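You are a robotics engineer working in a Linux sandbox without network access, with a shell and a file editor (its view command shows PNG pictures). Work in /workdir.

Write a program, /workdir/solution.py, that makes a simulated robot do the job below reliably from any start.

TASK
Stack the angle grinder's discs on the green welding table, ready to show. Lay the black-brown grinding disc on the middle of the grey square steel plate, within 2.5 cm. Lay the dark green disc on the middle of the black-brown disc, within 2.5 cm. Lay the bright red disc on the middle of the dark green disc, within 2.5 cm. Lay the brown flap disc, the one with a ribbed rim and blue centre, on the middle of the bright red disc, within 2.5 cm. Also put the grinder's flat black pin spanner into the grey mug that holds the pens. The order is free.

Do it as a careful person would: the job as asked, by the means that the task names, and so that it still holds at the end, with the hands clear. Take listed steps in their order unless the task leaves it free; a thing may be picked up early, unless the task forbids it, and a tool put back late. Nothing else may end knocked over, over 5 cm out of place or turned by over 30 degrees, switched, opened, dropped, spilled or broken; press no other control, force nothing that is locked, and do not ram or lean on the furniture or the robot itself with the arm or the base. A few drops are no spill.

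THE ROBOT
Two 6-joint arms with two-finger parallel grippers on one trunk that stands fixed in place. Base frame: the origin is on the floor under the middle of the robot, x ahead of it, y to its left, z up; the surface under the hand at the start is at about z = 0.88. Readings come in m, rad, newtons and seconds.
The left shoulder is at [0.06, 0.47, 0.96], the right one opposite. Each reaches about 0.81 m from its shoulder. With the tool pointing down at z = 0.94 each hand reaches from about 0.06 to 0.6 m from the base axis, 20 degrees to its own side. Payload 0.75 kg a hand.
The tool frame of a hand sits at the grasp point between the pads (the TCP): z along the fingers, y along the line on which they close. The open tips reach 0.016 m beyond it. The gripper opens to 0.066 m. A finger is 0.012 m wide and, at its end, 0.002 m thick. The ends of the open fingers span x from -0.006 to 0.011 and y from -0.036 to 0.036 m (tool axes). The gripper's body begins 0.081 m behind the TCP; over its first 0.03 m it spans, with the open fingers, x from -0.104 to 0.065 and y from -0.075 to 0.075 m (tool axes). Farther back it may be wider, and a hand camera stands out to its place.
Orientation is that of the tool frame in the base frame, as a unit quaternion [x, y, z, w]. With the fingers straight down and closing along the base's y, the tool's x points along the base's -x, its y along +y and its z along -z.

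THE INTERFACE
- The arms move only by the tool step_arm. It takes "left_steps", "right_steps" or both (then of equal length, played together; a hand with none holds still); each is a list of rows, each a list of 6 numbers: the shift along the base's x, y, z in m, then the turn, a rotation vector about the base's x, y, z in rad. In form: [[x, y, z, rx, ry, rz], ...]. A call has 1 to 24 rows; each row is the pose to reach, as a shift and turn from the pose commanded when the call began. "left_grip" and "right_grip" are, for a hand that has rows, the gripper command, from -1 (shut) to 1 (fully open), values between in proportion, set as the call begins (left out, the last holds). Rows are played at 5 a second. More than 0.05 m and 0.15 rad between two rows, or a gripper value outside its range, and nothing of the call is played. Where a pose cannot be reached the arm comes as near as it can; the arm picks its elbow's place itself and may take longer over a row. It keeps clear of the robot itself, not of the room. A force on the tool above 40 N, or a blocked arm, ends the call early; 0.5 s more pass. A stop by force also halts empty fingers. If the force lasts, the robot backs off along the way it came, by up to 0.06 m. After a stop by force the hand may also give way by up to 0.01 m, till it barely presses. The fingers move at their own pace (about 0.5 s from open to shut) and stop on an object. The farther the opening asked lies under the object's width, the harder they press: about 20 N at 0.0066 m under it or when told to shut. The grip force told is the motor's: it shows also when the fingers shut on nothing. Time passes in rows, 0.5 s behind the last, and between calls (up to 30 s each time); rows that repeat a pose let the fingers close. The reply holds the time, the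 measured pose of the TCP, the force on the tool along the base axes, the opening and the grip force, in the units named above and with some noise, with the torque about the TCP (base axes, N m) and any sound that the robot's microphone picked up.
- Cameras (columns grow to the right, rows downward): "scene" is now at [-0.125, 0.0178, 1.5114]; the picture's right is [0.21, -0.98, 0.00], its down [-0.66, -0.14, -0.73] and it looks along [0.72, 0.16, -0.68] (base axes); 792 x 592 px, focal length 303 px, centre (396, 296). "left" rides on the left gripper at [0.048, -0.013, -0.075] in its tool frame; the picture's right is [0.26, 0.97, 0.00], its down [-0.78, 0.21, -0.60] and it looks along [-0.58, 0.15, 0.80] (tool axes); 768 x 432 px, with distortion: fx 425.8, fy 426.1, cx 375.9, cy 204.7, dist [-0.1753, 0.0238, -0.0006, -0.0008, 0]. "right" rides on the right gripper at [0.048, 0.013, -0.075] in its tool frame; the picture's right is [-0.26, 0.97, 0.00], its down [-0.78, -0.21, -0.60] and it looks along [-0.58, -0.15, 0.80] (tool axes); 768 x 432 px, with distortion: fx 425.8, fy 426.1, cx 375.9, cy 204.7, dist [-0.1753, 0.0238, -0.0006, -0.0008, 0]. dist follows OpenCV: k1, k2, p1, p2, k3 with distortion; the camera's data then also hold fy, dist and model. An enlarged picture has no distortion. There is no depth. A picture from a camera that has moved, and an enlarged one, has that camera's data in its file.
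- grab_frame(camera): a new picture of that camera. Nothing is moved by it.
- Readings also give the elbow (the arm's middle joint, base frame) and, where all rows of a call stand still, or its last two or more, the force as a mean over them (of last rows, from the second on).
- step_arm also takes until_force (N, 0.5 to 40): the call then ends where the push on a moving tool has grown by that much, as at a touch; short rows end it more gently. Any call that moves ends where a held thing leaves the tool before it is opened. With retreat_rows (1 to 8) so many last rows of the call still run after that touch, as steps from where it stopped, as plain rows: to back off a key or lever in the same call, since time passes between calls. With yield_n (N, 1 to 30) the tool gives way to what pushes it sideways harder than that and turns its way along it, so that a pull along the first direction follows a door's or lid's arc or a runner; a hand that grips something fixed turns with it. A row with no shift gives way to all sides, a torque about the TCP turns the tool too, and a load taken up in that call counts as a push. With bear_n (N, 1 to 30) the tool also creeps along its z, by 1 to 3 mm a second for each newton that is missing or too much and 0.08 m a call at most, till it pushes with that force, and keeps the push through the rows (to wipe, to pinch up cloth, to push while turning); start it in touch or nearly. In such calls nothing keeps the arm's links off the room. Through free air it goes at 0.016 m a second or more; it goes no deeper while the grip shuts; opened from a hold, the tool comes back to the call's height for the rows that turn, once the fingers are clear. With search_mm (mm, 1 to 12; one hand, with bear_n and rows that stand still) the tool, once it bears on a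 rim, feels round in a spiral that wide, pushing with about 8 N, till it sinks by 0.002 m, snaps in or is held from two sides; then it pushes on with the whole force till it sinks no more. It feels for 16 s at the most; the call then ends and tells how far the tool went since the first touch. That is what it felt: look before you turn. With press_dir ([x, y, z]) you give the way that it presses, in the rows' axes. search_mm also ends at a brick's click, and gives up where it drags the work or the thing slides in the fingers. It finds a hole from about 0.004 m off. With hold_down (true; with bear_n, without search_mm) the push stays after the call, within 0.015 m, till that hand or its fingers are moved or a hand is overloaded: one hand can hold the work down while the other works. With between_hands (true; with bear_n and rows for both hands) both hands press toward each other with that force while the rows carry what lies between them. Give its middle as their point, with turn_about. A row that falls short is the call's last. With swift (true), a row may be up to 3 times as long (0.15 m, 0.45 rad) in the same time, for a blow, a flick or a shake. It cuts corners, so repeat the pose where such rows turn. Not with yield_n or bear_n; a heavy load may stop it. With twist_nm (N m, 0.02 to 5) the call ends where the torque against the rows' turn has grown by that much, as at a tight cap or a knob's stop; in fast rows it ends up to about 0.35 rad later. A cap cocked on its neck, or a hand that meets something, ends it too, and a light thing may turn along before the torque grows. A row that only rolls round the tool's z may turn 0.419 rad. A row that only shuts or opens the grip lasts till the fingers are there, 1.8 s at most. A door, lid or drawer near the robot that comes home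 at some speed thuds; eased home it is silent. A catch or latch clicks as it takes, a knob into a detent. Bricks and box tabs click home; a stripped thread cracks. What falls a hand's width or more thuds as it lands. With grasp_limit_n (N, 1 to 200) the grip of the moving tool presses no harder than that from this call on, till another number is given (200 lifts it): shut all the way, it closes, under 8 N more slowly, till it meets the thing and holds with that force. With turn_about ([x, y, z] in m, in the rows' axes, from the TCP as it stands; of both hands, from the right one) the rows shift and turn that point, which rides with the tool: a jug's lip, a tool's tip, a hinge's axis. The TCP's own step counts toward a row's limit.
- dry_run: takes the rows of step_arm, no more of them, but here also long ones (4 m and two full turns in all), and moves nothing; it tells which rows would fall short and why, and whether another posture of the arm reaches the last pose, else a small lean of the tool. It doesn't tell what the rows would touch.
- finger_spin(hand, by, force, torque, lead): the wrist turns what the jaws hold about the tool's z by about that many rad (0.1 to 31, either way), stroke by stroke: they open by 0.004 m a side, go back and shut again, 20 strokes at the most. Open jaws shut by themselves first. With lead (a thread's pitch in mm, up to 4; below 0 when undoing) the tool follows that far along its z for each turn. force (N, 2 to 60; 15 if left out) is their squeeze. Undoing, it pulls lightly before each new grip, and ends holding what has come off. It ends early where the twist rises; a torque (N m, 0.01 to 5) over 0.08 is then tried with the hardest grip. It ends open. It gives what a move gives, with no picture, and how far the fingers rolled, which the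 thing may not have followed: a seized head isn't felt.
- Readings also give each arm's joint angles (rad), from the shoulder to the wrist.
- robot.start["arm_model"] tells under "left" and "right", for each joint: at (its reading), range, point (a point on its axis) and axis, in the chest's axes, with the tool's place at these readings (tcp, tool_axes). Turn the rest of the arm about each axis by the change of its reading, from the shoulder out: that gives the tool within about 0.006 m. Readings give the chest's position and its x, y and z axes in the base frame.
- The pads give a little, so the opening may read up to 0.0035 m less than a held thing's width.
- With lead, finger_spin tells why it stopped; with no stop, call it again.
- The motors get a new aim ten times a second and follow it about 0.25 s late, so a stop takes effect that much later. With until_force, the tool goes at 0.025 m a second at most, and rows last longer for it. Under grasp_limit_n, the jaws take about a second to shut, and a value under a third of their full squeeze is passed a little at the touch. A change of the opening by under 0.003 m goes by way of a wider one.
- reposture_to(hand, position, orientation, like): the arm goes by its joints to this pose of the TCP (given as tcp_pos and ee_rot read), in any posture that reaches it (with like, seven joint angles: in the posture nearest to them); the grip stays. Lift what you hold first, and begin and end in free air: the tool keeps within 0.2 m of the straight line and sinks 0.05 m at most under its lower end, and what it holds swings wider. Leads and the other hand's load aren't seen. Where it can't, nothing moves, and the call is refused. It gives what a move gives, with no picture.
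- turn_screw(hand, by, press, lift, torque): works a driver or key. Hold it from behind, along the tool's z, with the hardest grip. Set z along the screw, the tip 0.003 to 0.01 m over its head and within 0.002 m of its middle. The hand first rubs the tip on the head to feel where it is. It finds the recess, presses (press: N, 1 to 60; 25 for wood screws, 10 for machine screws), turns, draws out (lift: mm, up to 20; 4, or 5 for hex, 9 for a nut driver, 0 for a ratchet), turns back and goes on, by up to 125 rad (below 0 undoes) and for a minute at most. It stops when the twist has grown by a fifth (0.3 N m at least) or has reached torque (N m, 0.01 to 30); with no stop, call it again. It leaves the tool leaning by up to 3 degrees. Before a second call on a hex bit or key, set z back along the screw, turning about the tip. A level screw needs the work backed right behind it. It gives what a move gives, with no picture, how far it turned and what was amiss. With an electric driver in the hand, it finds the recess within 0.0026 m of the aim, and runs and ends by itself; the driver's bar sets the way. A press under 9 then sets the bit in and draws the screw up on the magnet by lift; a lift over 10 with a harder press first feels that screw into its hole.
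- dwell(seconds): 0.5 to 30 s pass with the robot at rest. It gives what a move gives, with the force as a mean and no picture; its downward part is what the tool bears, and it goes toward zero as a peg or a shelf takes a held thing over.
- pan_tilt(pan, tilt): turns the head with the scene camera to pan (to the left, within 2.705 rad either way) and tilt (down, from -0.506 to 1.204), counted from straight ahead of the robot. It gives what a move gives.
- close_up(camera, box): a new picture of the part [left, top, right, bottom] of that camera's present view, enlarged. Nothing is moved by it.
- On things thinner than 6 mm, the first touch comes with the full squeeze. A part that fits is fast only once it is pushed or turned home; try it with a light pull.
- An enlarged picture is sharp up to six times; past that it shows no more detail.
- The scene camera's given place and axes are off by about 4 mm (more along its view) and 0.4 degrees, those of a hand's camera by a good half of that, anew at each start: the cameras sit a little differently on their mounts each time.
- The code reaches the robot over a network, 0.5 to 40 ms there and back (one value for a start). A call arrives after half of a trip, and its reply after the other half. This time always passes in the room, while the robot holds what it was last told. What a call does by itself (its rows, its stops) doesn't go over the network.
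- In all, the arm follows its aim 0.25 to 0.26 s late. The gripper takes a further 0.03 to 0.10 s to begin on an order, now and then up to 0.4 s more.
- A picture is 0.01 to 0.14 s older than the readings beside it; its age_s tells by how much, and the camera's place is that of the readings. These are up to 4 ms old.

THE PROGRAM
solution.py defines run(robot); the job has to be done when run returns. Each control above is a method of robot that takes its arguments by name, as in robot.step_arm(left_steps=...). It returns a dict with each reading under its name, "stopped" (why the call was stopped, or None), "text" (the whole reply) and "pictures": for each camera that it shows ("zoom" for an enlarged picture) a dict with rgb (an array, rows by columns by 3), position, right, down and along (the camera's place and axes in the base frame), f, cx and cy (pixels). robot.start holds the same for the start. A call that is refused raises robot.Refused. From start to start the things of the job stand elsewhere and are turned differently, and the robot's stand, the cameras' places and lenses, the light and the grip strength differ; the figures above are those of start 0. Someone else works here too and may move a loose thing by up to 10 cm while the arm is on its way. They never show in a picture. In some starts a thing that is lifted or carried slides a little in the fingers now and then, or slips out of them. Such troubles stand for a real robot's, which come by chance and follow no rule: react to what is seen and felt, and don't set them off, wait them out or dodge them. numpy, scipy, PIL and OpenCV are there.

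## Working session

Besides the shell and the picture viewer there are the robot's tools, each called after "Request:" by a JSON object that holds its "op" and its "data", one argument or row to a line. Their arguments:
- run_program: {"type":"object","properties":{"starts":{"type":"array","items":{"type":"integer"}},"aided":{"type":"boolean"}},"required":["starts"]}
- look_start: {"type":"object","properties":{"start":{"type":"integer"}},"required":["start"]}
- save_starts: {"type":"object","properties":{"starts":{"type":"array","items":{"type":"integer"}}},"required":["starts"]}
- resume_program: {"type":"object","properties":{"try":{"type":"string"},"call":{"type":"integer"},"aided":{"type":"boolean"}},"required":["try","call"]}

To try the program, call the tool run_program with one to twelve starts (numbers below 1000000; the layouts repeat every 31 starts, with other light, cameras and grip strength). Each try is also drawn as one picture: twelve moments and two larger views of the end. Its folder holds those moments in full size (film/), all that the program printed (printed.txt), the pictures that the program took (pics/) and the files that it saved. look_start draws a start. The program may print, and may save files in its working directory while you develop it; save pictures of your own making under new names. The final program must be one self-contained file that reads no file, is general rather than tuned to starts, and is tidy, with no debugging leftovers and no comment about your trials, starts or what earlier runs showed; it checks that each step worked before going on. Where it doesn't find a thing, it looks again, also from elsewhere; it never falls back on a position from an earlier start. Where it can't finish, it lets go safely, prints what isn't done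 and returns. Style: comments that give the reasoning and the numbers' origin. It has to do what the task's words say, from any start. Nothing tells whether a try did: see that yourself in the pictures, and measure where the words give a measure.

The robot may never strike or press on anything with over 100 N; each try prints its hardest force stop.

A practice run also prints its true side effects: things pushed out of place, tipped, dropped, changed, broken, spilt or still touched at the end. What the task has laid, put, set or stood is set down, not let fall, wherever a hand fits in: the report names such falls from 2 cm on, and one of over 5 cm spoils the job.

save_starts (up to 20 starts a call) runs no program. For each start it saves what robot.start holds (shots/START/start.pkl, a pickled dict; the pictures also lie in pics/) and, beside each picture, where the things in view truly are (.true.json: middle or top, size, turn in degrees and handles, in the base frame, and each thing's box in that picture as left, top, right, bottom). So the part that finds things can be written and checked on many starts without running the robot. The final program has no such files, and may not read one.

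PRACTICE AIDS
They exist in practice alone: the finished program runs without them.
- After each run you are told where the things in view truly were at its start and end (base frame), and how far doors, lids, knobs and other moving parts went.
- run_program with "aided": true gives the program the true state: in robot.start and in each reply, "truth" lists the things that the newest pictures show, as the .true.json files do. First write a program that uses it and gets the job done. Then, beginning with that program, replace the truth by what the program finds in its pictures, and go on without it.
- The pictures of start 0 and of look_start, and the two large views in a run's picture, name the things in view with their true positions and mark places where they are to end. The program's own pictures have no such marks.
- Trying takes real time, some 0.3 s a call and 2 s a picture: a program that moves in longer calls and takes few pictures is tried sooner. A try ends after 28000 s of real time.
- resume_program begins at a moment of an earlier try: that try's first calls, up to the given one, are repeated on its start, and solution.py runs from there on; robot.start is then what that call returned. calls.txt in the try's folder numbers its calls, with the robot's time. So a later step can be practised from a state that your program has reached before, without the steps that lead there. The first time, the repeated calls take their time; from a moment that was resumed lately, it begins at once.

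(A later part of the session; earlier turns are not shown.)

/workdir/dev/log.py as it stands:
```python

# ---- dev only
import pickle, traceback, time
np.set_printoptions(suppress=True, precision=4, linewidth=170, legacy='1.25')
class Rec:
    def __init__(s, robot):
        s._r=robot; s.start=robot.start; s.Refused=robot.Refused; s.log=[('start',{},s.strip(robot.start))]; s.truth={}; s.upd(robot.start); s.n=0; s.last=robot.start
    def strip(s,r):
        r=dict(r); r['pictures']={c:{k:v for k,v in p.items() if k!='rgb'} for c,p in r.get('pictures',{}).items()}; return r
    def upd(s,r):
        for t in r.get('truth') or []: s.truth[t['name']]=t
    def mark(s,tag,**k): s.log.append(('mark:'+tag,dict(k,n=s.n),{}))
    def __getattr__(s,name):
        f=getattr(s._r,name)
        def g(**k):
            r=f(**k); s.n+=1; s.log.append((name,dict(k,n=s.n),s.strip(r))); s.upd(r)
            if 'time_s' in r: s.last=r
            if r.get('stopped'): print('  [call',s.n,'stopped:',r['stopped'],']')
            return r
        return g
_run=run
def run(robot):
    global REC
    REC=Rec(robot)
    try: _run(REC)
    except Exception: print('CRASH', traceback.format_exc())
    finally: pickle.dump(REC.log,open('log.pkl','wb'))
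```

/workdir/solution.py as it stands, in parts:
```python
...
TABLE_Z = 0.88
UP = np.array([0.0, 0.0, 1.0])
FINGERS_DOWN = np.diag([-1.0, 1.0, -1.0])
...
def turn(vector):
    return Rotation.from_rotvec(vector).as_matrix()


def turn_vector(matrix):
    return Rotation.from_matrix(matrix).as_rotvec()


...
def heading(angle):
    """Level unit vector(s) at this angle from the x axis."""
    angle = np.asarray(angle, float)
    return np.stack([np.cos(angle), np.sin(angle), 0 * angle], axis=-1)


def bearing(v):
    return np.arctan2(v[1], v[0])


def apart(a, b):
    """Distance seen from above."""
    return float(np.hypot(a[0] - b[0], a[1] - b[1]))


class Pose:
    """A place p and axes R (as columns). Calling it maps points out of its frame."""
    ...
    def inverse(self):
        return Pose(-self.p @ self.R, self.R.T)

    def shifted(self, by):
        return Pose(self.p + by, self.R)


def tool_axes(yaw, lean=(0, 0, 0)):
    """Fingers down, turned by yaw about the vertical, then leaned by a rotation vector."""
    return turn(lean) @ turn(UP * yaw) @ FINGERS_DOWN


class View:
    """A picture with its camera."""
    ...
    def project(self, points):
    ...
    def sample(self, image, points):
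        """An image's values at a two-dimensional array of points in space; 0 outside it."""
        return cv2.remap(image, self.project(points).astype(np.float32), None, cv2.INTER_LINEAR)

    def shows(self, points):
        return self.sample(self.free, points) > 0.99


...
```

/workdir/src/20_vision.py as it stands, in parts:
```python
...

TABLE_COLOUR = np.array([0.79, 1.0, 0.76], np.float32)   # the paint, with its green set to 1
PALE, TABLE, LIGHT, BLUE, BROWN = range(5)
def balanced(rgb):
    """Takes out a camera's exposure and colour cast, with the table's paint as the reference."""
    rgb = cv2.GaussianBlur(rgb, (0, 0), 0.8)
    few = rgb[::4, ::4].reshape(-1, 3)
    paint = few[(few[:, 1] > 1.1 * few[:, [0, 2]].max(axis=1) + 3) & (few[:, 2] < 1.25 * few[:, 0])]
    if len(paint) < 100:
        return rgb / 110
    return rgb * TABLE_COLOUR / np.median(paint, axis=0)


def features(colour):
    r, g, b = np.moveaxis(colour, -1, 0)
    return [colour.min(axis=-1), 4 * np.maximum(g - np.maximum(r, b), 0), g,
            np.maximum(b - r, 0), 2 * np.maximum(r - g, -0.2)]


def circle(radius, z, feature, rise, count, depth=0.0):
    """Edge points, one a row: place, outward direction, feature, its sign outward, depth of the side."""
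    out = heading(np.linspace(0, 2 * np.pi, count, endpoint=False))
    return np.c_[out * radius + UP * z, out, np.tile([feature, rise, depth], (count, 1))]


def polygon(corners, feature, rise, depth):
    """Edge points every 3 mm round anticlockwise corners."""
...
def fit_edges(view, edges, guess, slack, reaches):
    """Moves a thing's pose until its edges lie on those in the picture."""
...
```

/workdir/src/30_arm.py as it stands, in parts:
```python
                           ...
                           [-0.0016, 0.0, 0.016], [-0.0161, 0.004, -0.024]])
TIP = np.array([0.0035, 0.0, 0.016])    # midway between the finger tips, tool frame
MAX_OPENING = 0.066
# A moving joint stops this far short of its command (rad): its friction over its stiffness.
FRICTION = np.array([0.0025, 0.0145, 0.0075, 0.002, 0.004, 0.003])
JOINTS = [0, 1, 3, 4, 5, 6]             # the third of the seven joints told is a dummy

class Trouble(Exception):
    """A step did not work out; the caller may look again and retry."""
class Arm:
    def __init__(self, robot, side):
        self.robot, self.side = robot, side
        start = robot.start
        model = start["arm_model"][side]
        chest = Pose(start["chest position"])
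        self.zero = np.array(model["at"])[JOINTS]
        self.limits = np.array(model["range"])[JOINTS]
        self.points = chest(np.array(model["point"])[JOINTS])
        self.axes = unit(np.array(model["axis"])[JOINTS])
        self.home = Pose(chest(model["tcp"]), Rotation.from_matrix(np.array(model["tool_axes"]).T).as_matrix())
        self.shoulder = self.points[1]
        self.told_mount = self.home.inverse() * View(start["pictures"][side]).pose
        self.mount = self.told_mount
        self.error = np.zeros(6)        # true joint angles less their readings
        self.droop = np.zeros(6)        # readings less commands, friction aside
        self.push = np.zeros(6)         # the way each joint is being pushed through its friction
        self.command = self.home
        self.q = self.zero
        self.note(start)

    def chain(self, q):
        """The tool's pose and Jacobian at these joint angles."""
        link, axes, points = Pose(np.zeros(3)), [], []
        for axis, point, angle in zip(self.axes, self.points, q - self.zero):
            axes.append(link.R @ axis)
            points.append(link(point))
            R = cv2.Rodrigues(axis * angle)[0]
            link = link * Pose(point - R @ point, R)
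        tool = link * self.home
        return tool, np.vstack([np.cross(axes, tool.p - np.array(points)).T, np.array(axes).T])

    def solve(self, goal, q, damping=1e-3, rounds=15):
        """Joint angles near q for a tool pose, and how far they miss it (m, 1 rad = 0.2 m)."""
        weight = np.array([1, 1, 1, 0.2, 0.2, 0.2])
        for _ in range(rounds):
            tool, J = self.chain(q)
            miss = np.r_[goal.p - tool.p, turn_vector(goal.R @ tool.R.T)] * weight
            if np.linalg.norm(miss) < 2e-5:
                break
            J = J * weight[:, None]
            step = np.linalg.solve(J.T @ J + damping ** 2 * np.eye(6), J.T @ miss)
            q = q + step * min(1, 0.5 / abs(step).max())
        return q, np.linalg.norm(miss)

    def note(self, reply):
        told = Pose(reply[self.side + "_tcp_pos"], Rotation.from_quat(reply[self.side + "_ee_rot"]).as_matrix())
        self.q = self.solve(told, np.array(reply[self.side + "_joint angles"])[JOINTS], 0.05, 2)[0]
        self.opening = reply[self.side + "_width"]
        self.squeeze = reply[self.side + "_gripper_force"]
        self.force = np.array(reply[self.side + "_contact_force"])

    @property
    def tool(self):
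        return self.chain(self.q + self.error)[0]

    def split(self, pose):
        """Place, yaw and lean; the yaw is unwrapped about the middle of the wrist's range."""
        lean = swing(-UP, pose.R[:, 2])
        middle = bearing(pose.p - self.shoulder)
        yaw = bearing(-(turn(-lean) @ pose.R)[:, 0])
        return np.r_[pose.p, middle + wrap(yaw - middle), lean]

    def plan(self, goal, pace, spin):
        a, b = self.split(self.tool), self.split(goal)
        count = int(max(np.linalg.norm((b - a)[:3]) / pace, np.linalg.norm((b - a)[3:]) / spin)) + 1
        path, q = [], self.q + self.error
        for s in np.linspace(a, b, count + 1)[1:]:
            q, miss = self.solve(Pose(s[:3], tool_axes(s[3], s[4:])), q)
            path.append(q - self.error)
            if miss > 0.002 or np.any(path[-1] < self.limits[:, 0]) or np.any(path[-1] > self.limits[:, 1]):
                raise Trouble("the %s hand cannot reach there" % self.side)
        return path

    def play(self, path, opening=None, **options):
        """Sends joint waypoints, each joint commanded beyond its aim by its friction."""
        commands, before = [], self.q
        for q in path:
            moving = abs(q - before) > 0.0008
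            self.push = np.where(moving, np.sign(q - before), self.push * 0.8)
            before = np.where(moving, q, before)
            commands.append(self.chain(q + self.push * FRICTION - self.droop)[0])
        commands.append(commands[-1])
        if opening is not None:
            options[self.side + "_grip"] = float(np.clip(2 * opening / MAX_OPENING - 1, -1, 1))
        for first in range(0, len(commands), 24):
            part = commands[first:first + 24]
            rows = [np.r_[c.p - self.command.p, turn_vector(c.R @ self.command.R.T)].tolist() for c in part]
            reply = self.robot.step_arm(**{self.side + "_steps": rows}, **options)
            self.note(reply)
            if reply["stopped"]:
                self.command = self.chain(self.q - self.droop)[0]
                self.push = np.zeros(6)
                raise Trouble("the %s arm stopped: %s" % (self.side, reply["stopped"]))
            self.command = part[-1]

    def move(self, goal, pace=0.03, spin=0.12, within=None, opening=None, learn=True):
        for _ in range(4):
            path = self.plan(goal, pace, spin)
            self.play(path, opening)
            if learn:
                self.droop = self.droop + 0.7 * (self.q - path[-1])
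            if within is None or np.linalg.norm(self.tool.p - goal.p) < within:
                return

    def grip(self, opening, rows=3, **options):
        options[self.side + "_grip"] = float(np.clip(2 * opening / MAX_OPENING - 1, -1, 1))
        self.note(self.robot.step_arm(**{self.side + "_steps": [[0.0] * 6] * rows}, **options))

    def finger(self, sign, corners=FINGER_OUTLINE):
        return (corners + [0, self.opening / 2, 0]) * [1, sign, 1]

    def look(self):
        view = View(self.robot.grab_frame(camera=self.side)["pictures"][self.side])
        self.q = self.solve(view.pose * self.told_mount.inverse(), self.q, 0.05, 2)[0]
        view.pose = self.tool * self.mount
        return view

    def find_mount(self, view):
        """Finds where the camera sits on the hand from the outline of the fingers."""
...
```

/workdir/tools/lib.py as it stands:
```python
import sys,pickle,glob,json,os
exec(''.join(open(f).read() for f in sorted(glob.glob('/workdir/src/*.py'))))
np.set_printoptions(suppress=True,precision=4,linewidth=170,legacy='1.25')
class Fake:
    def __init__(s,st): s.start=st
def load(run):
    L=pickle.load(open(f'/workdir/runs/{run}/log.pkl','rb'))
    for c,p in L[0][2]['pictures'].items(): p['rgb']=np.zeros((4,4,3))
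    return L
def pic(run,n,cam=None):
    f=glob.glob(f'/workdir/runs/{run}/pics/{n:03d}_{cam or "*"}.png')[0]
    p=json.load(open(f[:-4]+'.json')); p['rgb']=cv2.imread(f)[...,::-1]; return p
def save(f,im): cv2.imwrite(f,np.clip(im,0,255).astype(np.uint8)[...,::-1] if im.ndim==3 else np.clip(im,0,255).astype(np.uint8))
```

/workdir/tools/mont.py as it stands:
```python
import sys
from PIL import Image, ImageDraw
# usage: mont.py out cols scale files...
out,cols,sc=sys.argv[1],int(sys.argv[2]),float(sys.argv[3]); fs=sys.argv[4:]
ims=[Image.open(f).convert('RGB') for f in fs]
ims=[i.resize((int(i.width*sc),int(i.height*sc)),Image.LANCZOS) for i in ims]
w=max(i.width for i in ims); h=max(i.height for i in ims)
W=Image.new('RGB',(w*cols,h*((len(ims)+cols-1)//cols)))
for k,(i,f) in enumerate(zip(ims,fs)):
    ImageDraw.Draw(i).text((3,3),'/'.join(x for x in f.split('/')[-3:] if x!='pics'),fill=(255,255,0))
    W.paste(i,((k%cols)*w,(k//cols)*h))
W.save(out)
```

```bash
cd /workdir; python3 - <<'E'
s=open('src/20_vision.py').read()
s=s.replace("[0.79, 1.0, 0.76]","[0.845, 1.0, 0.82]")
s=s.replace("""    paint = few[(few[:, 1] > 1.1 * few[:, [0, 2]].max(axis=1) + 3) & (few[:, 2] < 1.25 * few[:, 0])]
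""","""    r, g, b = few.T
    paint = few[(2 * g > 1.1 * (r + b + 8)) & (abs(r - b) < 0.14 * g)]
""")
s=s.replace("4 * np.maximum(g - np.maximum(r, b), 0)","5 * np.maximum(g - np.maximum(r, b), 0)")
s+='''
# Colours as ranges of log(red / green), log(blue / green) and brightness (the table's is 1).
COLOURS = {
    "table": ((-0.24, -0.09), (-0.30, -0.11), (0.5, 1.6)),
    "steel": ((-0.10, 0.15), (-0.10, 0.15), (1.05, 9.0)),
    "black-brown": ((-0.02, 0.14), (-0.05, 0.06), (0.45, 0.95)),
    "dark green": ((-0.90, -0.20), (-0.09, 0.08), (0.40, 1.2)),
    "red": ((0.55, 2.00), (-0.70, 0.00), (0.40, 1.6)),
    "brown": ((0.25, 0.55), (-0.15, 0.02), (0.35, 1.3)),
    "pale blue": ((-1.50, -0.03), (0.06, 0.80), (0.85, 9.0)),
    "plate": ((-0.22, 0.00), (0.05, 0.28), (0.60, 2.2)),
    "black": ((-0.10, 0.12), (-0.10, 0.16), (0.05, 0.56)),
}


def likeness(colour, name):
    """From 0 to 1 for each pixel: how well it lies within a colour's ranges."""
    r, g, b = np.moveaxis(colour + 0.03, -1, 0)
    like = 1.0
    for value, (low, high), blur in zip((np.log(r / g), np.log(b / g), g - 0.03), COLOURS[name], (0.05, 0.05, 0.1)):
        like = like * np.clip(np.minimum(value - low, high - value) / blur + 0.5, 0, 1)
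    return like.astype(np.float32)


def annulus(inner, outer):
    return lambda x, y: (np.hypot(x, y) >= inner) & (np.hypot(x, y) <= outer)


def square(half):
    return lambda x, y: np.maximum(abs(x), abs(y)) <= half


def tee(grown):
    return lambda x, y: (((abs(x) <= 0.059 + grown) & (abs(y) <= 0.011 + grown))
                         | ((abs(x + 0.05) <= 0.009 + grown) & (abs(y) <= 0.02 + grown)))


def between(inner, outer):
    return lambda x, y: outer(x, y) & ~inner(x, y)


class Thing:
    """A flat thing; its frame sits in the middle of its top face."""

    def __init__(self, name, radius, thickness, patches, edges, period=0.0, core=None):
        self.name, self.radius, self.thickness = name, radius, thickness
        self.patches = patches      # (region, colour, whether the region has that colour or lacks it)
        self.edges = np.vstack(edges)
        self.core = self.edges if core is None else np.vstack(edges[:core])
        self.period = period        # the turn after which it looks the same; 0 for a round thing


def grinding_disc(colour, radius, thickness):
    return Thing(colour + " disc", radius, thickness,
                 [(annulus(0.0125, 0.0172), "steel", True), (annulus(0.021, 0.9 * radius), colour, True)],
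                 [circle(0.011, 0, PALE, 1, 40), circle(0.0187, 0, PALE, -1, 60),
                  circle(radius, 0, TABLE, 1, 100, thickness)], core=2)


PLATE = Thing("steel plate", 0.071, 0.006,
              [(square(0.047), "plate", True), (between(square(0.055), square(0.063)), "plate", False)],
              [polygon(0.05 * np.array([[1, 1], [-1, 1], [-1, -1], [1, -1]]), BLUE, -1, 0)], np.pi / 2)
BLACK = grinding_disc("black-brown", 0.0575, 0.005)
GREEN = grinding_disc("dark green", 0.055, 0.005)
RED = grinding_disc("red", 0.0575, 0.006)
FLAP = Thing("flap disc", 0.0575, 0.011,
             [(annulus(0.014, 0.027), "pale blue", True), (annulus(0.035, 0.054), "brown", True)],
             [circle(0.032, -0.001, BROWN, 1, 80), circle(0.0568, -0.001, BROWN, -1, 120, 0.002),
              circle(0.016, -0.003, BLUE, -1, 50, 0.0034)], core=2)
SPANNER = Thing("pin spanner", 0.062, 0.003,
                [(tee(-0.002), "black", True), (between(tee(0.004), tee(0.011)), "black", False)],
                [polygon([[0.059, -0.011], [0.059, 0.011], [-0.041, 0.011], [-0.041, 0.02], [-0.059, 0.02],
                          [-0.059, -0.02], [-0.041, -0.02], [-0.041, -0.011]], LIGHT, 1, 0.003)], 2 * np.pi)
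STACK = [PLATE, BLACK, GREEN, RED, FLAP]
CELL = 0.002


def grid(half_x, half_y):
    x, y = (np.arange(-round(h / CELL), round(h / CELL) + 1) * CELL for h in (half_x, half_y))
    return np.stack(np.meshgrid(x, y, [0.0], indexing="ij"), axis=-1)[:, :, 0]


def match_colours(view, thing, middle, half):
    """The best place for a thing's colour patches in a level rectangle, and a score up to 1."""
    points = grid(half[0] + thing.radius, half[1] + thing.radius) + middle
    shown = view.shows(points).astype(np.float32)
    colour = view.sample(view.colour, points)
    likes = [shown * (likeness(colour, name) if has else 1 - likeness(colour, name))
             for _, name, has in thing.patches]
    near = grid(thing.radius + 0.02, thing.radius + 0.02)
    best = (0.0, None)
    for yaw in np.arange(0, max(thing.period, 0.01), np.radians(6)):
        local, score = near @ turn(UP * yaw), 1.0
        for (region, _, _), like in zip(thing.patches, likes):
            kernel = region(local[..., 0], local[..., 1]).astype(np.float32)
            total, seen = (cv2.filter2D(image, -1, kernel / kernel.sum(), borderType=cv2.BORDER_CONSTANT)
                           for image in (like, shown))
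            score = score * (total + 0.4 * (1 - seen)) * (seen > 0.3)
        if score.max() > best[0]:
            best = (score.max(), Pose(points[np.unravel_index(score.argmax(), score.shape)], turn(UP * yaw)))
    return best


def locate(view, thing, middle, half, rise=1e-4, tilt=1e-3):
    """A thing's pose near a place, or None. Its height and tilt may be off by about rise and tilt."""
    if not hasattr(view, "colour"):
        view.colour = balanced(view.rgb)
        view.features = features(view.colour)
    score, pose = match_colours(view, thing, middle, half)
    view.q = (round(score, 2),)  # DEV
    if score < 0.3:
        return None
    slack = [0.02, 0.02, rise, tilt, tilt, 0.2 if thing.period else 1e-3]
    pose = fit_edges(view, thing.core, pose, slack[:3] + [1e-3, 1e-3, slack[5]], [0.007, 0.004])[0]
    pose, share, count = fit_edges(view, thing.edges, pose, slack, [0.004, 0.002, 0.001])
    view.q = (round(score, 2), round(share, 2), count)  # DEV
    return pose if share > 0.35 and count > 30 else None

'''
open('src/20_vision.py','w').write(s)

s=open('src/30_arm.py').read()
a=s.index("# A moving joint stops"); b=s.index("JOINTS =")
s=s[:a]+'''# Measured: a moving joint stops FRICTION short of its command (rad); at the shoulder this grows
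# with the arm's weight (per N m), and the weight also pulls shoulder and elbow down by SAG.
FRICTION = np.array([0.0025, 0.006, 0.0065, 0.002, 0.004, 0.003])
FRICTION_PER_NM = np.array([0, 0.0013, 0, 0, 0, 0])
SAG_PER_NM = np.array([0, 0.0024, 0.0014, 0, 0, 0])
'''+s[b:]
s=s.replace('''        self.error = np.zeros(6)        # true joint angles less their readings
        self.droop = np.zeros(6)        # readings less commands, friction aside
''','''        self.errors = np.zeros(15)      # see true_tool and true_camera
        self.sightings = []
        self.trim = np.zeros(6)         # shift and turn added to commands, learnt from where moves end
''').replace("        self.command = self.home\n","        self.command = Pose(self.command_for(self.zero).p, FINGERS_DOWN)\n")
s=s.replace('''        tool = link * self.home
        return tool, np.vstack([np.cross(axes, tool.p - np.array(points)).T, np.array(axes).T])
''','''        return link * self.home, np.array(axes), np.array(points)
''').replace('"""The tool\'s pose and Jacobian at these joint angles."""','"""The tool\'s pose at these joint angles, and each joint\'s axis and a point on it."""')
s=s.replace("tool, J = self.chain(q)","tool, axes, points = self.chain(q)").replace("J = J * weight[:, None]","J = np.vstack([np.cross(axes, tool.p - points).T, axes.T]) * weight[:, None]")
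a=s.index("    @property\n    def tool"); b=s.index("    def split")
s=s[:a]+'''    def true_tool(self, q, errors):
        """The readings are off by a fixed angle in each joint and a shift of the whole arm."""
        return self.chain(q + errors[:6])[0].shifted(errors[6:9])

    def true_camera(self, q, errors):
        return self.true_tool(q, errors) * Pose(self.mount.p, turn(errors[9:12]) @ self.mount.R)

    @property
    def tool(self):
        return self.true_tool(self.q, self.errors)

    def calibrate(self, seen, known, turned):
        """Refits the errors to one more thing that lies flat: as the hand sees it, and where it is."""
        self.sightings.append((self.q, seen, known, turned))
        spread = np.array([0.02, 0.015, 0.02, 0.05, 0.04, 0.05] + [0.008] * 3 + [0.005] * 3 + [1e-6] * 3)

        def costs(x):
            misses = []
            for q, seen, known, turned in self.sightings:
                pose = self.true_camera(q, x * spread) * seen
                misses += [(pose.p - known.p) / [0.002, 0.002, 0.001], pose.R[:2, 2] / 0.007,
                           [turned * turn_vector(pose.R @ known.R.T)[2] / 0.015]]
            m = np.concatenate(misses)
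            return np.r_[np.sign(m) * 2 * np.sqrt(np.log1p(m * m / 4)), x]

        self.errors = least_squares(costs, self.errors / spread, method="lm", ftol=1e-3).x * spread

'''+s[b:]
a=s.index("    def plan"); b=s.index("        commands.append(commands[-1])")
s=s[:a]+'''    def plan(self, goal, pace=0.03, spin=0.12, q=None):
        q = self.q if q is None else q
        a, b = self.split(self.true_tool(q, self.errors)), self.split(goal)
        count = int(max(np.linalg.norm((b - a)[:3]) / pace, np.linalg.norm((b - a)[3:]) / spin)) + 1
        path, offset = [], self.errors[:6]
        for s in np.linspace(a, b, count + 1)[1:]:
            q, miss = self.solve(Pose(s[:3] - self.errors[6:9], tool_axes(s[3], s[4:])), q + offset)
            q = q - offset
            if miss > 0.002 or np.any(q < self.limits[:, 0]) or np.any(q > self.limits[:, 1]):
                raise Trouble("the %s hand cannot reach there" % self.side)
            path.append(q)
        return path

    def command_for(self, q):
        """The pose to command so that the soft joints end at q."""
        tool, axes, points = self.chain(q)
        torque = np.zeros(6)
        for kg, place, n in ((0.8, points[2], 2), (0.55, points[4], 3), (0.9, tool([0, 0, -0.11]), 6)):
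            torque[:n] -= 9.81 * kg * np.cross(axes[:n], place - points[:n])[:, 2]
        pose = self.chain(q - SAG_PER_NM * torque + self.push * (FRICTION + FRICTION_PER_NM * abs(torque)))[0]
        return Pose(pose.p + self.trim[:3], turn(self.trim[3:]) @ pose.R)

    def play(self, path, opening=None, **options):
        """Sends joint waypoints, each joint commanded beyond its aim by its friction."""
        commands, before = [], self.q
        for q in path:
            moving = abs(q - before) > 0.0012
            self.push = np.where(moving, np.sign(q - before), self.push * 0.7)
            before = np.where(moving, q, before)
            commands.append(self.command_for(q))
'''+s[b:]
s=s.replace('''                self.command = self.chain(self.q - self.droop)[0]
''','''                self.command = self.chain(self.q)[0]
''')
s=s.replace('''                self.droop = self.droop + 0.7 * (self.q - path[-1])
''','''                self.trim += 0.6 * np.r_[goal.p - self.tool.p, turn_vector(goal.R @ self.tool.R.T)]
''')
s=s.replace('''        view.pose = self.tool * self.mount
        return view
''','''        if self.mount is self.told_mount:
            self.find_mount(view)
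        view.pose = self.mount
        for sign in (-1, 1):
            corners = self.finger(sign, FINGER_BODY)
            outline = np.vstack([np.linspace(a, b, 12) for a in corners for b in corners])
            cv2.fillConvexPoly(view.free, cv2.convexHull(view.project(outline).astype(np.int32)), 0)
        view.free = cv2.erode(view.free, np.ones((7, 7)))
        view.pose = self.true_camera(self.q, self.errors)
        return view
''').replace('''        view.pose = self.tool * self.mount
        return good
''','')
s=s.replace("TIP = np","""FINGER_BODY = np.array([[0.0087, 0.0, 0.016], [-0.0016, 0.0, 0.016], [0.017, 0.033, -0.039],
                        [-0.031, 0.008, -0.064], [-0.01, 0.05, -0.07], [0.025, 0.04, -0.06], [0.025, 0.005, -0.04]])
TIP = np""")
open('src/30_arm.py','w').write(s)
E
cat > dev/exp_disc.py <<'E'
def dbg(*a):
    print(f'[{REC.n}]',*a,file=open('dbg.txt','a'))
def survey(robot, scene):
    found={}
    for y in (-0.3,0.3):
        mid=np.array([0.43,y,TABLE_Z])
        uv=scene.project(mid+[[x,yy,z] for x in(-.24,.3) for yy in(-.38,.38) for z in(0,.03)])
        box=np.clip(np.r_[uv.min(0),uv.max(0)],0,[792,592]*2).astype(int).tolist()
        v=View(robot.close_up(camera='scene',box=box)['pictures']['zoom'])
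        for t in STACK+[SPANNER]:
            p=locate(v,t,mid+UP*TOP[t],(.27,.33))
            if p is not None and (t not in found or v.q>found[t][1]): found[t]=(p,v.q)
    dbg({t.name[:5]:(p.p[:2].round(3).tolist(),q) for t,(p,q) in found.items()})
    return {t:p for t,(p,q) in found.items()}
TOP={t:t.thickness for t in STACK+[SPANNER]}
def see(a,t,known,cal=True):
    v=a.look(); p=locate(v,t,known.p,(.05,.05),.01,.05 if cal else .005)
    seen=v.pose.inverse()*p
    if cal: a.calibrate(seen,known,0)
    p2=a.true_camera(a.q,a.errors)*seen
    dbg(' see',t.name,v.q,((p.p-known.p)*1e3).round(1),np.degrees(p.R[:2,2]).round(1),'->',((p2.p-known.p)*1e3).round(1),np.degrees(p2.R[:2,2]).round(1))
    return p2,(a.q,seen)
def tipat(p,yaw,lean,tip=TIP):
    R=tool_axes(yaw,heading(yaw-np.pi/2)*lean); return Pose(p-R@tip,R)
def st(a,g,tag): dbg(' ',tag,((a.tool.p-g.p)*1e3).round(1),np.degrees(turn_vector(g.R.T@a.tool.R)).round(1),'F',a.force,'w',a.opening,a.squeeze)
def run(robot):
    arms={s:Arm(robot,s) for s in ('left','right')}
    park={s:Pose([.28,y,1.12],tool_axes(0)) for s,y in (('left',.53),('right',-.53))}
    for s,a in arms.items(): a.move(park[s],.04)
    robot.pan_tilt(pan=0,tilt=0.85)
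    scene=View(robot.grab_frame(camera='scene')['pictures']['scene'])
    for under,t in zip(STACK,STACK[1:]):
        F=survey(robot,scene)
        a=min(arms.values(),key=lambda a:apart(a.shoulder,F[t].p)+apart(a.shoulder,F[under].p))
        lean=np.radians(22); sg=1 if a.side=='right' else -1
        y0=bearing(F[under].p-a.shoulder); y1=bearing(F[t].p-a.shoulder)
        def lookpose(p,y):
            return tipat(p,y,lean,[-.022,0,.085])
        a.move(lookpose(F[under].p,y0),opening=.066); _,tgt=see(a,under,F[under])
        a.move(lookpose(F[t].p,y1)); p,_=see(a,t,F[t])
        off,w,depth=(0,.044,.0065) if t is FLAP else ((t.radius+.011)/2,t.radius-.011+.016,t.thickness)
        def grasp(p,y): return tipat(p+heading(y+sg*np.pi/2)*off-UP*(depth-.005*np.sin(lean)),y,lean)
        g=grasp(p.p,y1); a.move(g.shifted(UP*(depth+.012)),.02,opening=w,within=.002); st(a,g,'hover')
        p,_=see(a,t,F[t],False); g=grasp(p.p,y1)
        a.move(g.shifted(UP*(depth+.004)),.005,within=.0015); st(a,g,'hover2')
        for d in (.002,0,-.002,-.004):
            a.move(g.shifted(UP*d),.003,learn=False); st(a,g,f'down {d}')
        u=scene.project(g.p); box=(np.r_[u,u]+[-66,-50,66,50]).astype(int).tolist(); robot.close_up(camera='scene',box=box)
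        a.grip(0); st(a,g,'shut'); a.look()
        a.move(g.shifted(UP*.04),.008); st(a,g,'lift'); a.look(); robot.close_up(camera='scene',box=box)
        dbg([(x['name'],x['centre'],x['tilt']) for x in robot.truth.values() if 'disc' in x['name']])
        top=(a.true_camera(tgt[0],a.errors)*tgt[1]).p; g=grasp(top+UP*t.thickness,y0)
        a.move(g.shifted(UP*.02),.02,within=.002); st(a,g,'over')
        for d in (.006,.002,0,-.002,-.004):
            a.move(g.shifted(UP*d),.004,learn=False); st(a,g,f'down {d}')
        a.grip(a.opening+.011); st(a,g,'open')
        a.move(a.tool.shifted(UP*.02),.005); a.move(a.tool.shifted(UP*.12)); a.move(park[a.side],.04)
        TOP[t]=TOP[under]+t.thickness
    survey(robot,scene)
E
cat src/*.py dev/exp_disc.py dev/log.py > solution.py
cat > /tmp/a.py <<'E'
exec(open('/workdir/tools/lib.py').read())
import time
for s in (0,6,11):
  d=pickle.load(open(f'shots/{s}/start.pkl','rb'))
  for c in ('scene','left'):
    v=View(d['pictures'][c]); o=[]
    for t in STACK+[SPANNER]:
        t0=time.time(); p=locate(v,t,[.43,0,.88+t.thickness],(.27,.6),*((.01,.05) if c!='scene' else ())); o.append((t.name[:5],None if p is None else p.p[:2].round(3).tolist(),v.q,round(time.time()-t0,1)))
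    print(s,c,*o)
a=Arm(Fake(d),'left'); print(a.command.p-a.home.p)
E
python3 /tmp/a.py
```

```text
0 scene ('steel', [0.447, -0.008], (0.98, 0.96, 123), 0.7) ('black', [0.382, 0.386], (0.75, 1.0, 200), 0.1) ('dark ', [0.324, -0.055], (0.76, 0.99, 198), 0.1) ('red d', [0.372, -0.286], (0.47, 0.88, 176), 0.1) ('flap ', [0.316, 0.103], (0.95, 0.9, 224), 0.1) ('pin s', [0.385, -0.135], (0.92, 1.0, 96), 1.6)
0 left ('steel', None, (0.49, 0.07, 9), 0.6) ('black', [0.355, 0.394], (0.75, 0.9, 180), 0.1) ('dark ', [0.32, -0.049], (0.48, 1.0, 113), 0.1) ('red d', None, (0.14,), 0.0) ('flap ', [0.304, 0.108], (0.78, 0.95, 174), 0.1) ('pin s', [0.716, 0.335], (0.66, 0.43, 41), 1.6)
6 scene ('steel', [0.426, 0.051], (0.98, 0.98, 126), 0.6) ('black', [0.344, 0.361], (0.77, 1.0, 200), 0.1) ('dark ', [0.285, 0.004], (0.75, 1.0, 200), 0.1) ('red d', [0.386, -0.403], (0.36, 0.92, 185), 0.1) ('flap ', [0.342, 0.225], (0.95, 0.88, 219), 0.1) ('pin s', [0.379, -0.123], (0.88, 1.0, 96), 1.5)
6 left ('steel', [0.44, 0.049], (0.9, 0.75, 96), 0.6) ('black', [0.352, 0.362], (0.75, 0.9, 179), 0.1) ('dark ', None, (0.18,), 0.0) ('red d', None, (0.15,), 0.0) ('flap ', [0.349, 0.225], (0.99, 0.91, 227), 0.1) ('pin s', [0.385, -0.134], (0.67, 0.89, 72), 1.7)
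11 scene ('steel', [0.43, -0.103], (0.98, 0.86, 110), 0.6) ('black', [0.326, 0.25], (0.73, 1.0, 200), 0.1) ('dark ', [0.32, -0.148], (0.73, 0.98, 195), 0.1) ('red d', [0.421, -0.329], (0.56, 0.82, 165), 0.1) ('flap ', [0.393, 0.046], (0.99, 0.92, 231), 0.1) ('pin s', [0.382, -0.228], (0.95, 1.0, 96), 1.7)
11 left ('steel', None, (0.54, 0.12, 15), 0.6) ('black', None, (0.23,), 0.1) ('dark ', None, (0.12,), 0.1) ('red d', None, (0.12,), 0.1) ('flap ', None, (0.11,), 0.1) ('pin s', [0.53, 0.387], (0.72, 0.79, 76), 1.6)
[-0.0009 -0.      0.0034]
```

Request:
{"op": "run_program", "data": {
  "starts": [0],
  "aided": true
}}

```text
start 0: the program ran to its end; ended at 160 s after 124 calls; force stops 1, the hardest at 40 N; side effects: none; picture: runs/005_start0/film.png
truly, at the start (base frame, m): worn grinding disc middle [0.375, 0.391, 0.882], turned 13.0 degrees; square steel plate middle [0.444, -0.003, 0.883], turned -90.0 degrees; green grinding disc middle [0.32, -0.05, 0.882], turned -90.0 degrees; red grinding disc middle [0.369, -0.281, 0.883], turned -18.0 degrees; flap disc middle [0.311, 0.108, 0.885], turned 80.0 degrees; pin spanner middle [0.381, -0.13, 0.881], turned -90.0 degrees; pen mug middle [0.565, -0.243, 0.931], turned -90.0 degrees; blue paint pen middle [0.544, -0.205, 0.955], turned -85.0 degrees; green paint pen middle [0.557, -0.209, 0.95], turned -85.0 degrees; yellow paint pen middle [0.569, -0.243, 0.95], turned -85.0 degrees; gun hose middle [0.631, 0.084, 0.928]; earth lead middle [0.607, 0.123, 0.892]
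truly, at the end (base frame, m): worn grinding disc middle [0.447, -0.009, 0.888], turned -23.0 degrees; square steel plate middle [0.444, -0.003, 0.883], turned -90.0 degrees; green grinding disc middle [0.446, -0.006, 0.893], turned -97.0 degrees; red grinding disc middle [0.446, -0.004, 0.899], turned -1.0 degrees; flap disc middle [0.312, 0.107, 0.885], turned 80.0 degrees; pin spanner middle [0.381, -0.13, 0.881], turned -90.0 degrees; pen mug middle [0.565, -0.243, 0.931], turned -90.0 degrees; gun hose middle [0.631, 0.084, 0.928]; earth lead middle [0.607, 0.123, 0.892]; blue paint pen middle [0.544, -0.205, 0.955], turned -85.0 degrees; gun trigger middle [0.637, 0.173, 0.898], slid to -0.0 (shut 0.0, open 0.005); yellow paint pen middle [0.569, -0.243, 0.95], turned -85.0 degrees; welding gun middle [0.639, 0.165, 0.898], turned -114.0 degrees; wire speed dial middle [0.774, 0.028, 1.055], turned to 135.0 degrees (shut 0.0, open 270.0); welder cord middle [0.622, 0.302, 0.905]; volts dial middle [0.777, 0.035, 1.102], turned to 0.0 degrees (shut 0.0, open 270.0)
truly, parts that move: gun trigger slides from 0 (shut) to 5 (open) mm: -0 at the start, -0 to -0 on the way, -0 at the end; earth clamp lever turns from 0 (shut) to 22 (open) degrees: -0 at the start, -0 to -0 on the way, -0 at the end; wire speed dial turns from 0 (shut) to 270 (open) degrees: 135 at the start, 135 to 135 on the way, 135 at the end; volts dial turns from 0 (shut) to 270 (open) degrees: 0 at the start, 0 to 0 on the way, 0 at the end
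  [call 20 stopped: stopped in row 1 (left hand): the force on the tool passed its limit at 40 N (the readings are from after the stop); the commanded pose is now the measured one ]
CRASH Traceback (most recent call last):
  File "solution.py", line 607, in run
    try: _run(REC)
         ~~~~^^^^^
  File "solution.py", line 580, in run
    a.move(a.tool.shifted(UP*.02),.005); a.move(a.tool.shifted(UP*.12)); a.move(park[a.side],.04)
                                         ~~~~~~^^^^^^^^^^^^^^^^^^^^^^^^
  File "solution.py", line 465, in move
    path = self.plan(goal, pace, spin)
  File "solution.py", line 428, in plan
    raise Trouble("the %s hand cannot reach there" % self.side)
<run_path>.Trouble: the left hand cannot reach there
```

```bash
cd /workdir; R=runs/005_start0; cut -c1-230 $R/dbg.txt | grep -v "^\[[0-9]*\] \[(" ; ls $R/pics/*.png | xargs -n1 basename | tr '\n' ' '
```

```text
[6] {'steel': ([0.447, -0.009], (1.0, 0.8, 102)), 'dark ': ([0.323, -0.057], (0.81, 0.99, 198)), 'red d': ([0.371, -0.288], (0.77, 1.0, 200)), 'pin s': ([0.383, -0.137], (0.99, 1.0, 96)), 'black': ([0.381, 0.384], (0.79, 1.0, 200)
[8]  see steel plate (0.59, 0.72, 66) [-0.4  5.1 -3.1] [2.7 0.5] -> [0.2 0.  0. ] [ 0.1 -0. ]
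[10]  see black-brown disc (0.81, 0.95, 156) [-3.4  7.1  2.7] [-0.2  0. ] -> [-0.8  2.9  0.2] [-0.  0.]
[12]   hover [-0.   0.5 17.4] [ 0.1 -0.   0.2] F [-8.4  5.3  1.4] w 0.0631 0.0
[13]  see black-brown disc (0.68, 0.88, 129) [-0.   3.  -0.1] [0.  0.4] -> [-0.   3.  -0.1] [0.  0.4]
[14]   hover2 [ 0.  -0.2  9.8] [-0.2 -0.2 -0.2] F [ 0.9 -0.3  6.9] w 0.0631 0.0
[15]   down 0.002 [-0.5 -0.6  1.1] [-0.   0.  -0.1] F [ 1.  -1.2  6.7] w 0.0631 0.1
[16]   down 0 [-0.6 -0.5 -0.2] [-0.  -0.1 -0.1] F [ 0.3 -0.2  9.4] w 0.0631 0.1
[17]   down -0.002 [-0.5 -0.6 -0.3] [-0.  -0.1 -0.1] F [-5.6  1.  12.5] w 0.0627 0.0
[18]   down -0.004 [-0.4 -0.7 -0.5] [-0.  -0.3 -0. ] F [-3.8  1.2 19.7] w 0.0623 0.1
[20]   shut [ 0.1 -1.5 -0.3] [ 0.1 -0.6  0.3] F [-1.2 -0.9 -2.1] w 0.049 19.9
[22]   lift [ 1.  -1.8 45. ] [ 0.1 -0.9 -0.2] F [  2.9   0.  -10.9] w 0.049 19.9
[26]   over [-0.6  0.6 19.9] [0.1 0.3 0.1] F [-6.2  8.9 -1.3] w 0.049 19.5
[27]   down 0.006 [ 0.6 -0.2  4. ] [-0.1 -0.1 -0.3] F [ 4.1 -5.2  4.2] w 0.049 19.8
[28]   down 0.002 [ 1.  -1.8  3.7] [ 0.1 -0.6  0.1] F [  7.  -11.4   6.8] w 0.049 19.2
[29]   down 0 [ 1.1 -1.8  3.6] [ 0.2 -0.7  0.1] F [ 11.1 -15.8  10.1] w 0.049 19.9
[30]   down -0.002 [ 1.1 -1.8  3.6] [ 0.2 -0.7  0.1] F [ 5.5 -9.6  9.9] w 0.049 20.0
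[31]   down -0.004 [ 2.2 -2.6  3.6] [ 0.1 -1.  -0.1] F [  7.9 -10.3  12.6] w 0.049 20.1
[32]   open [ 1.9 -2.8  3.7] [ 0.1 -1.1  0. ] F [-2.6  2.   6.9] w 0.0608 1.1
[37] {'black': ([0.45, -0.016], (0.79, 0.72, 143)), 'dark ': ([0.323, -0.057], (0.81, 0.99, 198)), 'red d': ([0.371, -0.288], (0.77, 1.0, 200)), 'pin s': ([0.383, -0.137], (0.99, 1.0, 96)), 'flap ': ([0.315, 0.101], (1.0, 0.96, 24
[39]  see black-brown disc (0.79, 0.76, 130) [-1.8  1.5 -5.6] [-1.9  4.8] -> [0.2 0.6 0. ] [0.  0.2]
[41]  see dark green disc (0.83, 1.0, 171) [ 0.8 -0.3 -1.3] [0.8 0.1] -> [ 0.4  0.1 -0.4] [0.4 0.1]
[43]   hover [-0.7  0.2 18.1] [-0.3 -0.   0. ] F [ -5.  -10.4   2.1] w 0.06 0.0
[44]  see dark green disc (0.68, 0.84, 119) [ 0.8 -0.2 -1.1] [ 0.6 -0.1] -> [ 0.8 -0.2 -1.1] [ 0.6 -0.1]
[45]   hover2 [-0.   0.8  9.7] [-0.  -0.2 -0.1] F [1.1 2.7 7.1] w 0.06 0.1
[46]   down 0.002 [0.1 0.3 1.5] [ 0.  -0.2 -0. ] F [0.6 1.7 6.2] w 0.06 0.0
[47]   down 0 [0.2 0.3 0.5] [ 0.  -0.2 -0. ] F [0.8 1.7 6.2] w 0.06 0.1
[48]   down -0.002 [0.3 0.6 0.2] [-0.  -0.3 -0. ] F [ 0.6  2.1 13.7] w 0.0597 0.1
[49]   down -0.004 [0.4 0.7 0.2] [ 0.  -0.4 -0. ] F [ 0.5 -0.4 15.3] w 0.0597 0.1
[51]   shut [0.3 0.9 0.2] [-0.1 -0.4  0. ] F [-2.5 -0.7  9.9] w 0.0467 20.0
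[53]   lift [ 1.  -1.  33.1] [0.2 0.5 0.1] F [  0.7  -1.2 -10.9] w 0.0467 20.1
[56]   over [ 0.4  0.1 20.6] [ 0.  -0.2  0.2] F [-16.1 -21.2  -6.6] w 0.0467 20.1
[57]   down 0.006 [1.1 0.3 7.4] [ 0.  -0.1  0. ] F [2.7 3.6 5.4] w 0.0467 20.3
[58]   down 0.002 [ 0.9 -0.3  3.9] [ 0.1 -0.   0. ] F [5.7 8.2 4. ] w 0.0467 19.8
[59]   down 0 [1.1 0.3 0.9] [ 0.1 -0.3  0.1] F [2.5 2.3 5.3] w 0.0467 20.0
[60]   down -0.002 [ 0.  -0.5 -1.2] [ 0.1 -0.2 -0. ] F [4.  4.2 4.4] w 0.0467 20.0
[61]   down -0.004 [ 0.7  1.4 -1.1] [-0.1 -0.6 -0.2] F [ -9.8 -14.3  -2.5] w 0.0467 19.7
[62]   open [ 0.6  1.5 -1.2] [-0.1 -0.6 -0.2] F [-5.6 -7.6  0.9] w 0.0578 0.1
[67] {'dark ': ([0.449, -0.014], (0.81, 0.58, 116)), 'red d': ([0.371, -0.288], (0.77, 1.0, 200)), 'pin s': ([0.383, -0.137], (0.99, 1.0, 96)), 'flap ': ([0.315, 0.101], (1.0, 0.96, 239))}
[69]  see dark green disc (0.83, 0.69, 118) [0.1 0.7 0.4] [-0.5  0.4] -> [0.  0.5 0.2] [-0.3  0.2]
[71]  see red disc (0.83, 0.98, 164) [ 2.  -0.5  0.5] [ 0.4 -0.6] -> [ 0.6 -0.3  0.1] [ 0.3 -0.4]
[72]   hover [ 0.  -1.8 18.7] [0.1 0.  0.1] F [-8.5 -7.7  0.8] w 0.0627 0.1
[73]  see red disc (0.65, 0.89, 128) [ 0.7 -0.8 -0.4] [-0.1 -0.4] -> [ 0.7 -0.8 -0.4] [-0.1 -0.4]
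[74]   hover2 [-1.1 -0.7 10.6] [ 0.1 -0.3  0.2] F [2.3 1.4 6.8] w 0.0627 0.0
[75]   down 0.002 [-0.1  0.3  1.9] [ 0.1 -0.1 -0.1] F [1.3 0.9 7.1] w 0.0627 0.1
[76]   down 0 [-0.4  0.3  0.6] [ 0.1 -0.1  0. ] F [2.3 0.5 6.3] w 0.0627 0.0
[77]   down -0.002 [-1.   0.1 -0.2] [ 0.  -0.2 -0.1] F [-1.   1.3 10.2] w 0.0623 0.1
[78]   down -0.004 [-0.7  0.3 -0.2] [-0.2 -0.3 -0.1] F [-6.7 -3.8 13. ] w 0.0627 0.1
[80]   shut [ 0.6 -0.1 -0.3] [-0.1 -0.4  0. ] F [-6.5 -6.5 10.9] w 0.0483 20.3
[82]   lift [-0.9 -0.  35.9] [-0.3  0.6  0.1] F [  1.4  -0.8 -12.8] w 0.0483 19.7
[85]   over [-0.7 -0.  18.9] [ 0.   0.2 -0. ] F [-14.8 -21.3  -5.9] w 0.0479 19.6
[86]   down 0.006 [ 0.5 -0.3  6.4] [-0.2  0.1 -0. ] F [3.2 4.7 4.7] w 0.0479 19.4
[87]   down 0.002 [-0.2  0.2  5. ] [0.1 0.  0. ] F [4.8 5.9 5. ] w 0.0479 19.2
[88]   down 0 [0.4 0.  0.4] [-0.1  0.2 -0.2] F [-3.9 -4.1  2.5] w 0.0479 19.9
[89]   down -0.002 [ 0.7  0.3 -0.5] [-0.  -0.2 -0.2] F [11.7 14.3 -0.8] w 0.0479 19.4
[90]   down -0.004 [ 0.5  0.4 -1. ] [ 0.2 -0.2 -0.3] F [-3.4 -3.8  5.3] w 0.0479 19.0
[91]   open [ 0.7  0.5 -3.3] [ 0.1 -0.1 -0.4] F [-0.6 -2.   5.1] w 0.0589 0.0
[96] {'red d': ([0.449, -0.012], (0.77, 0.62, 125)), 'pin s': ([0.383, -0.137], (0.99, 1.0, 96)), 'flap ': ([0.315, 0.101], (1.0, 0.93, 233))}
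[98]  see red disc (0.79, 0.75, 125) [-3.1  2.   4.2] [-0.9 -0.1] -> [-1.5  0.7  2.8] [-0.6 -0.1]
[100]  see flap disc (0.85, 0.67, 142) [-0.6 -0.1  1.3] [0.3 0.3] -> [-0.5 -0.2  0.4] [0.2 0.2]
[102]   hover [ 1.3  0.2 19.5] [-0.  -0.3 -0.2] F [ 2.1 -0.8  6. ] w 0.0441 0.1
[103]  see flap disc (0.57, 0.47, 72) [ 0.2 -0.9  0.2] [ 0.7 -0.1] -> [ 0.2 -0.9  0.2] [ 0.7 -0.1]
[104]   hover2 [ 0.2 -0.2 10.8] [ 0.   0.1 -0. ] F [ 1.9 -1.6  6.9] w 0.0441 0.0
[105]   down 0.002 [ 0.3 -0.6  6. ] [ 0.1 -0.3  0.1] F [ 0.2  0.  12.3] w 0.0441 0.0
[106]   down 0 [ 0.3 -1.2  5.8] [ 0.1 -0.5 -0.1] F [ 0.5  1.  13. ] w 0.0441 0.2
[107]   down -0.002 [ 0.7 -1.6  5.6] [ 0.1 -1.1  0. ] F [ 0.8  0.4 18.5] w 0.0441 0.1
[108]   down -0.004 [ 0.7 -2.1  5.8] [-0.1 -1.4  0.1] F [-0.4  1.4 16.3] w 0.0441 0.2
[110]   shut [ 0.4 -3.1  5.8] [ 0.  -1.6 -0. ] F [-2.7  4.5 12.7] w 0.0 14.2
[112]   lift [-2.  -0.3 38. ] [0.1 0.  0.2] F [-0.6 -0.8 -9.6] w 0.0 14.4
[117]   over [ 0.3  0.4 18.9] [ 0.   0.3 -0. ] F [ 1.2  0.8 -8.4] w 0.0 13.9
[118]   down 0.006 [-0.   0.2  6.3] [-0.2 -0.1  0.1] F [ 4.  -6.4 -0.5] w 0.0 13.4
[119]   down 0.002 [-0.6  0.2  2.2] [0.  0.  0.1] F [ 2.7 -2.1  5.2] w 0.0 13.4
[120]   down 0 [-0.4 -0.1  1.8] [-0.1 -0.2  0.1] F [ 3.6 -4.3  5.1] w 0.0 13.9
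[121]   down -0.002 [-0.9  0.5 -1.2] [-0.  -0.2  0.1] F [ 4.  -5.2  5.8] w 0.0 13.6
[122]   down -0.004 [-0.4  0.  -0.2] [-0.  -0.2  0.1] F [-14.1  17.2  -2.3] w 0.0 13.8
[123]   open [-0.1  0.  -0.2] [-0.1 -0.3  0.1] F [-5.7  7.   1.2] w 0.011 0.0
000_left.png 000_right.png 000_scene.png 005_scene.png 006_zoom.png 007_zoom.png 010_left.png 012_left.png 016_left.png 023_zoom.png 025_left.png 027_left.png 028_zoom.png 043_zoom.png 044_zoom.png 048_right.png 050_right.png 053_right.png 060_zoom.png 063_right.png 065_right.png 066_zoom.png 080_zoom.png 081_zoom.png 084_right.png 086_right.png 088_right.png 095_zoom.png 098_right.png 100_right.png 101_zoom.png 114_zoom.png 115_zoom.png 118_left.png 121_left.png 124_left.png 131_zoom.png 133_left.png 135_left.png 136_zoom.png 
```

```bash
cd /workdir; P=runs/005_start0/pics; python3 tools/mont.py /tmp/m.png 3 0.7 $P/023_zoom.png $P/025_left.png $P/027_left.png $P/121_left.png $P/124_left.png $P/131_zoom.png; sed -n '20,27p' runs/005_start0/calls.txt | cut -c1-200
```

```text
20 26.5 s step_arm
21 26.5 s grab_frame
22 28.4 s step_arm
23 28.5 s grab_frame
24 28.5 s close_up
25 33.2 s step_arm
26 34.2 s step_arm
27 35.7 s step_arm
```

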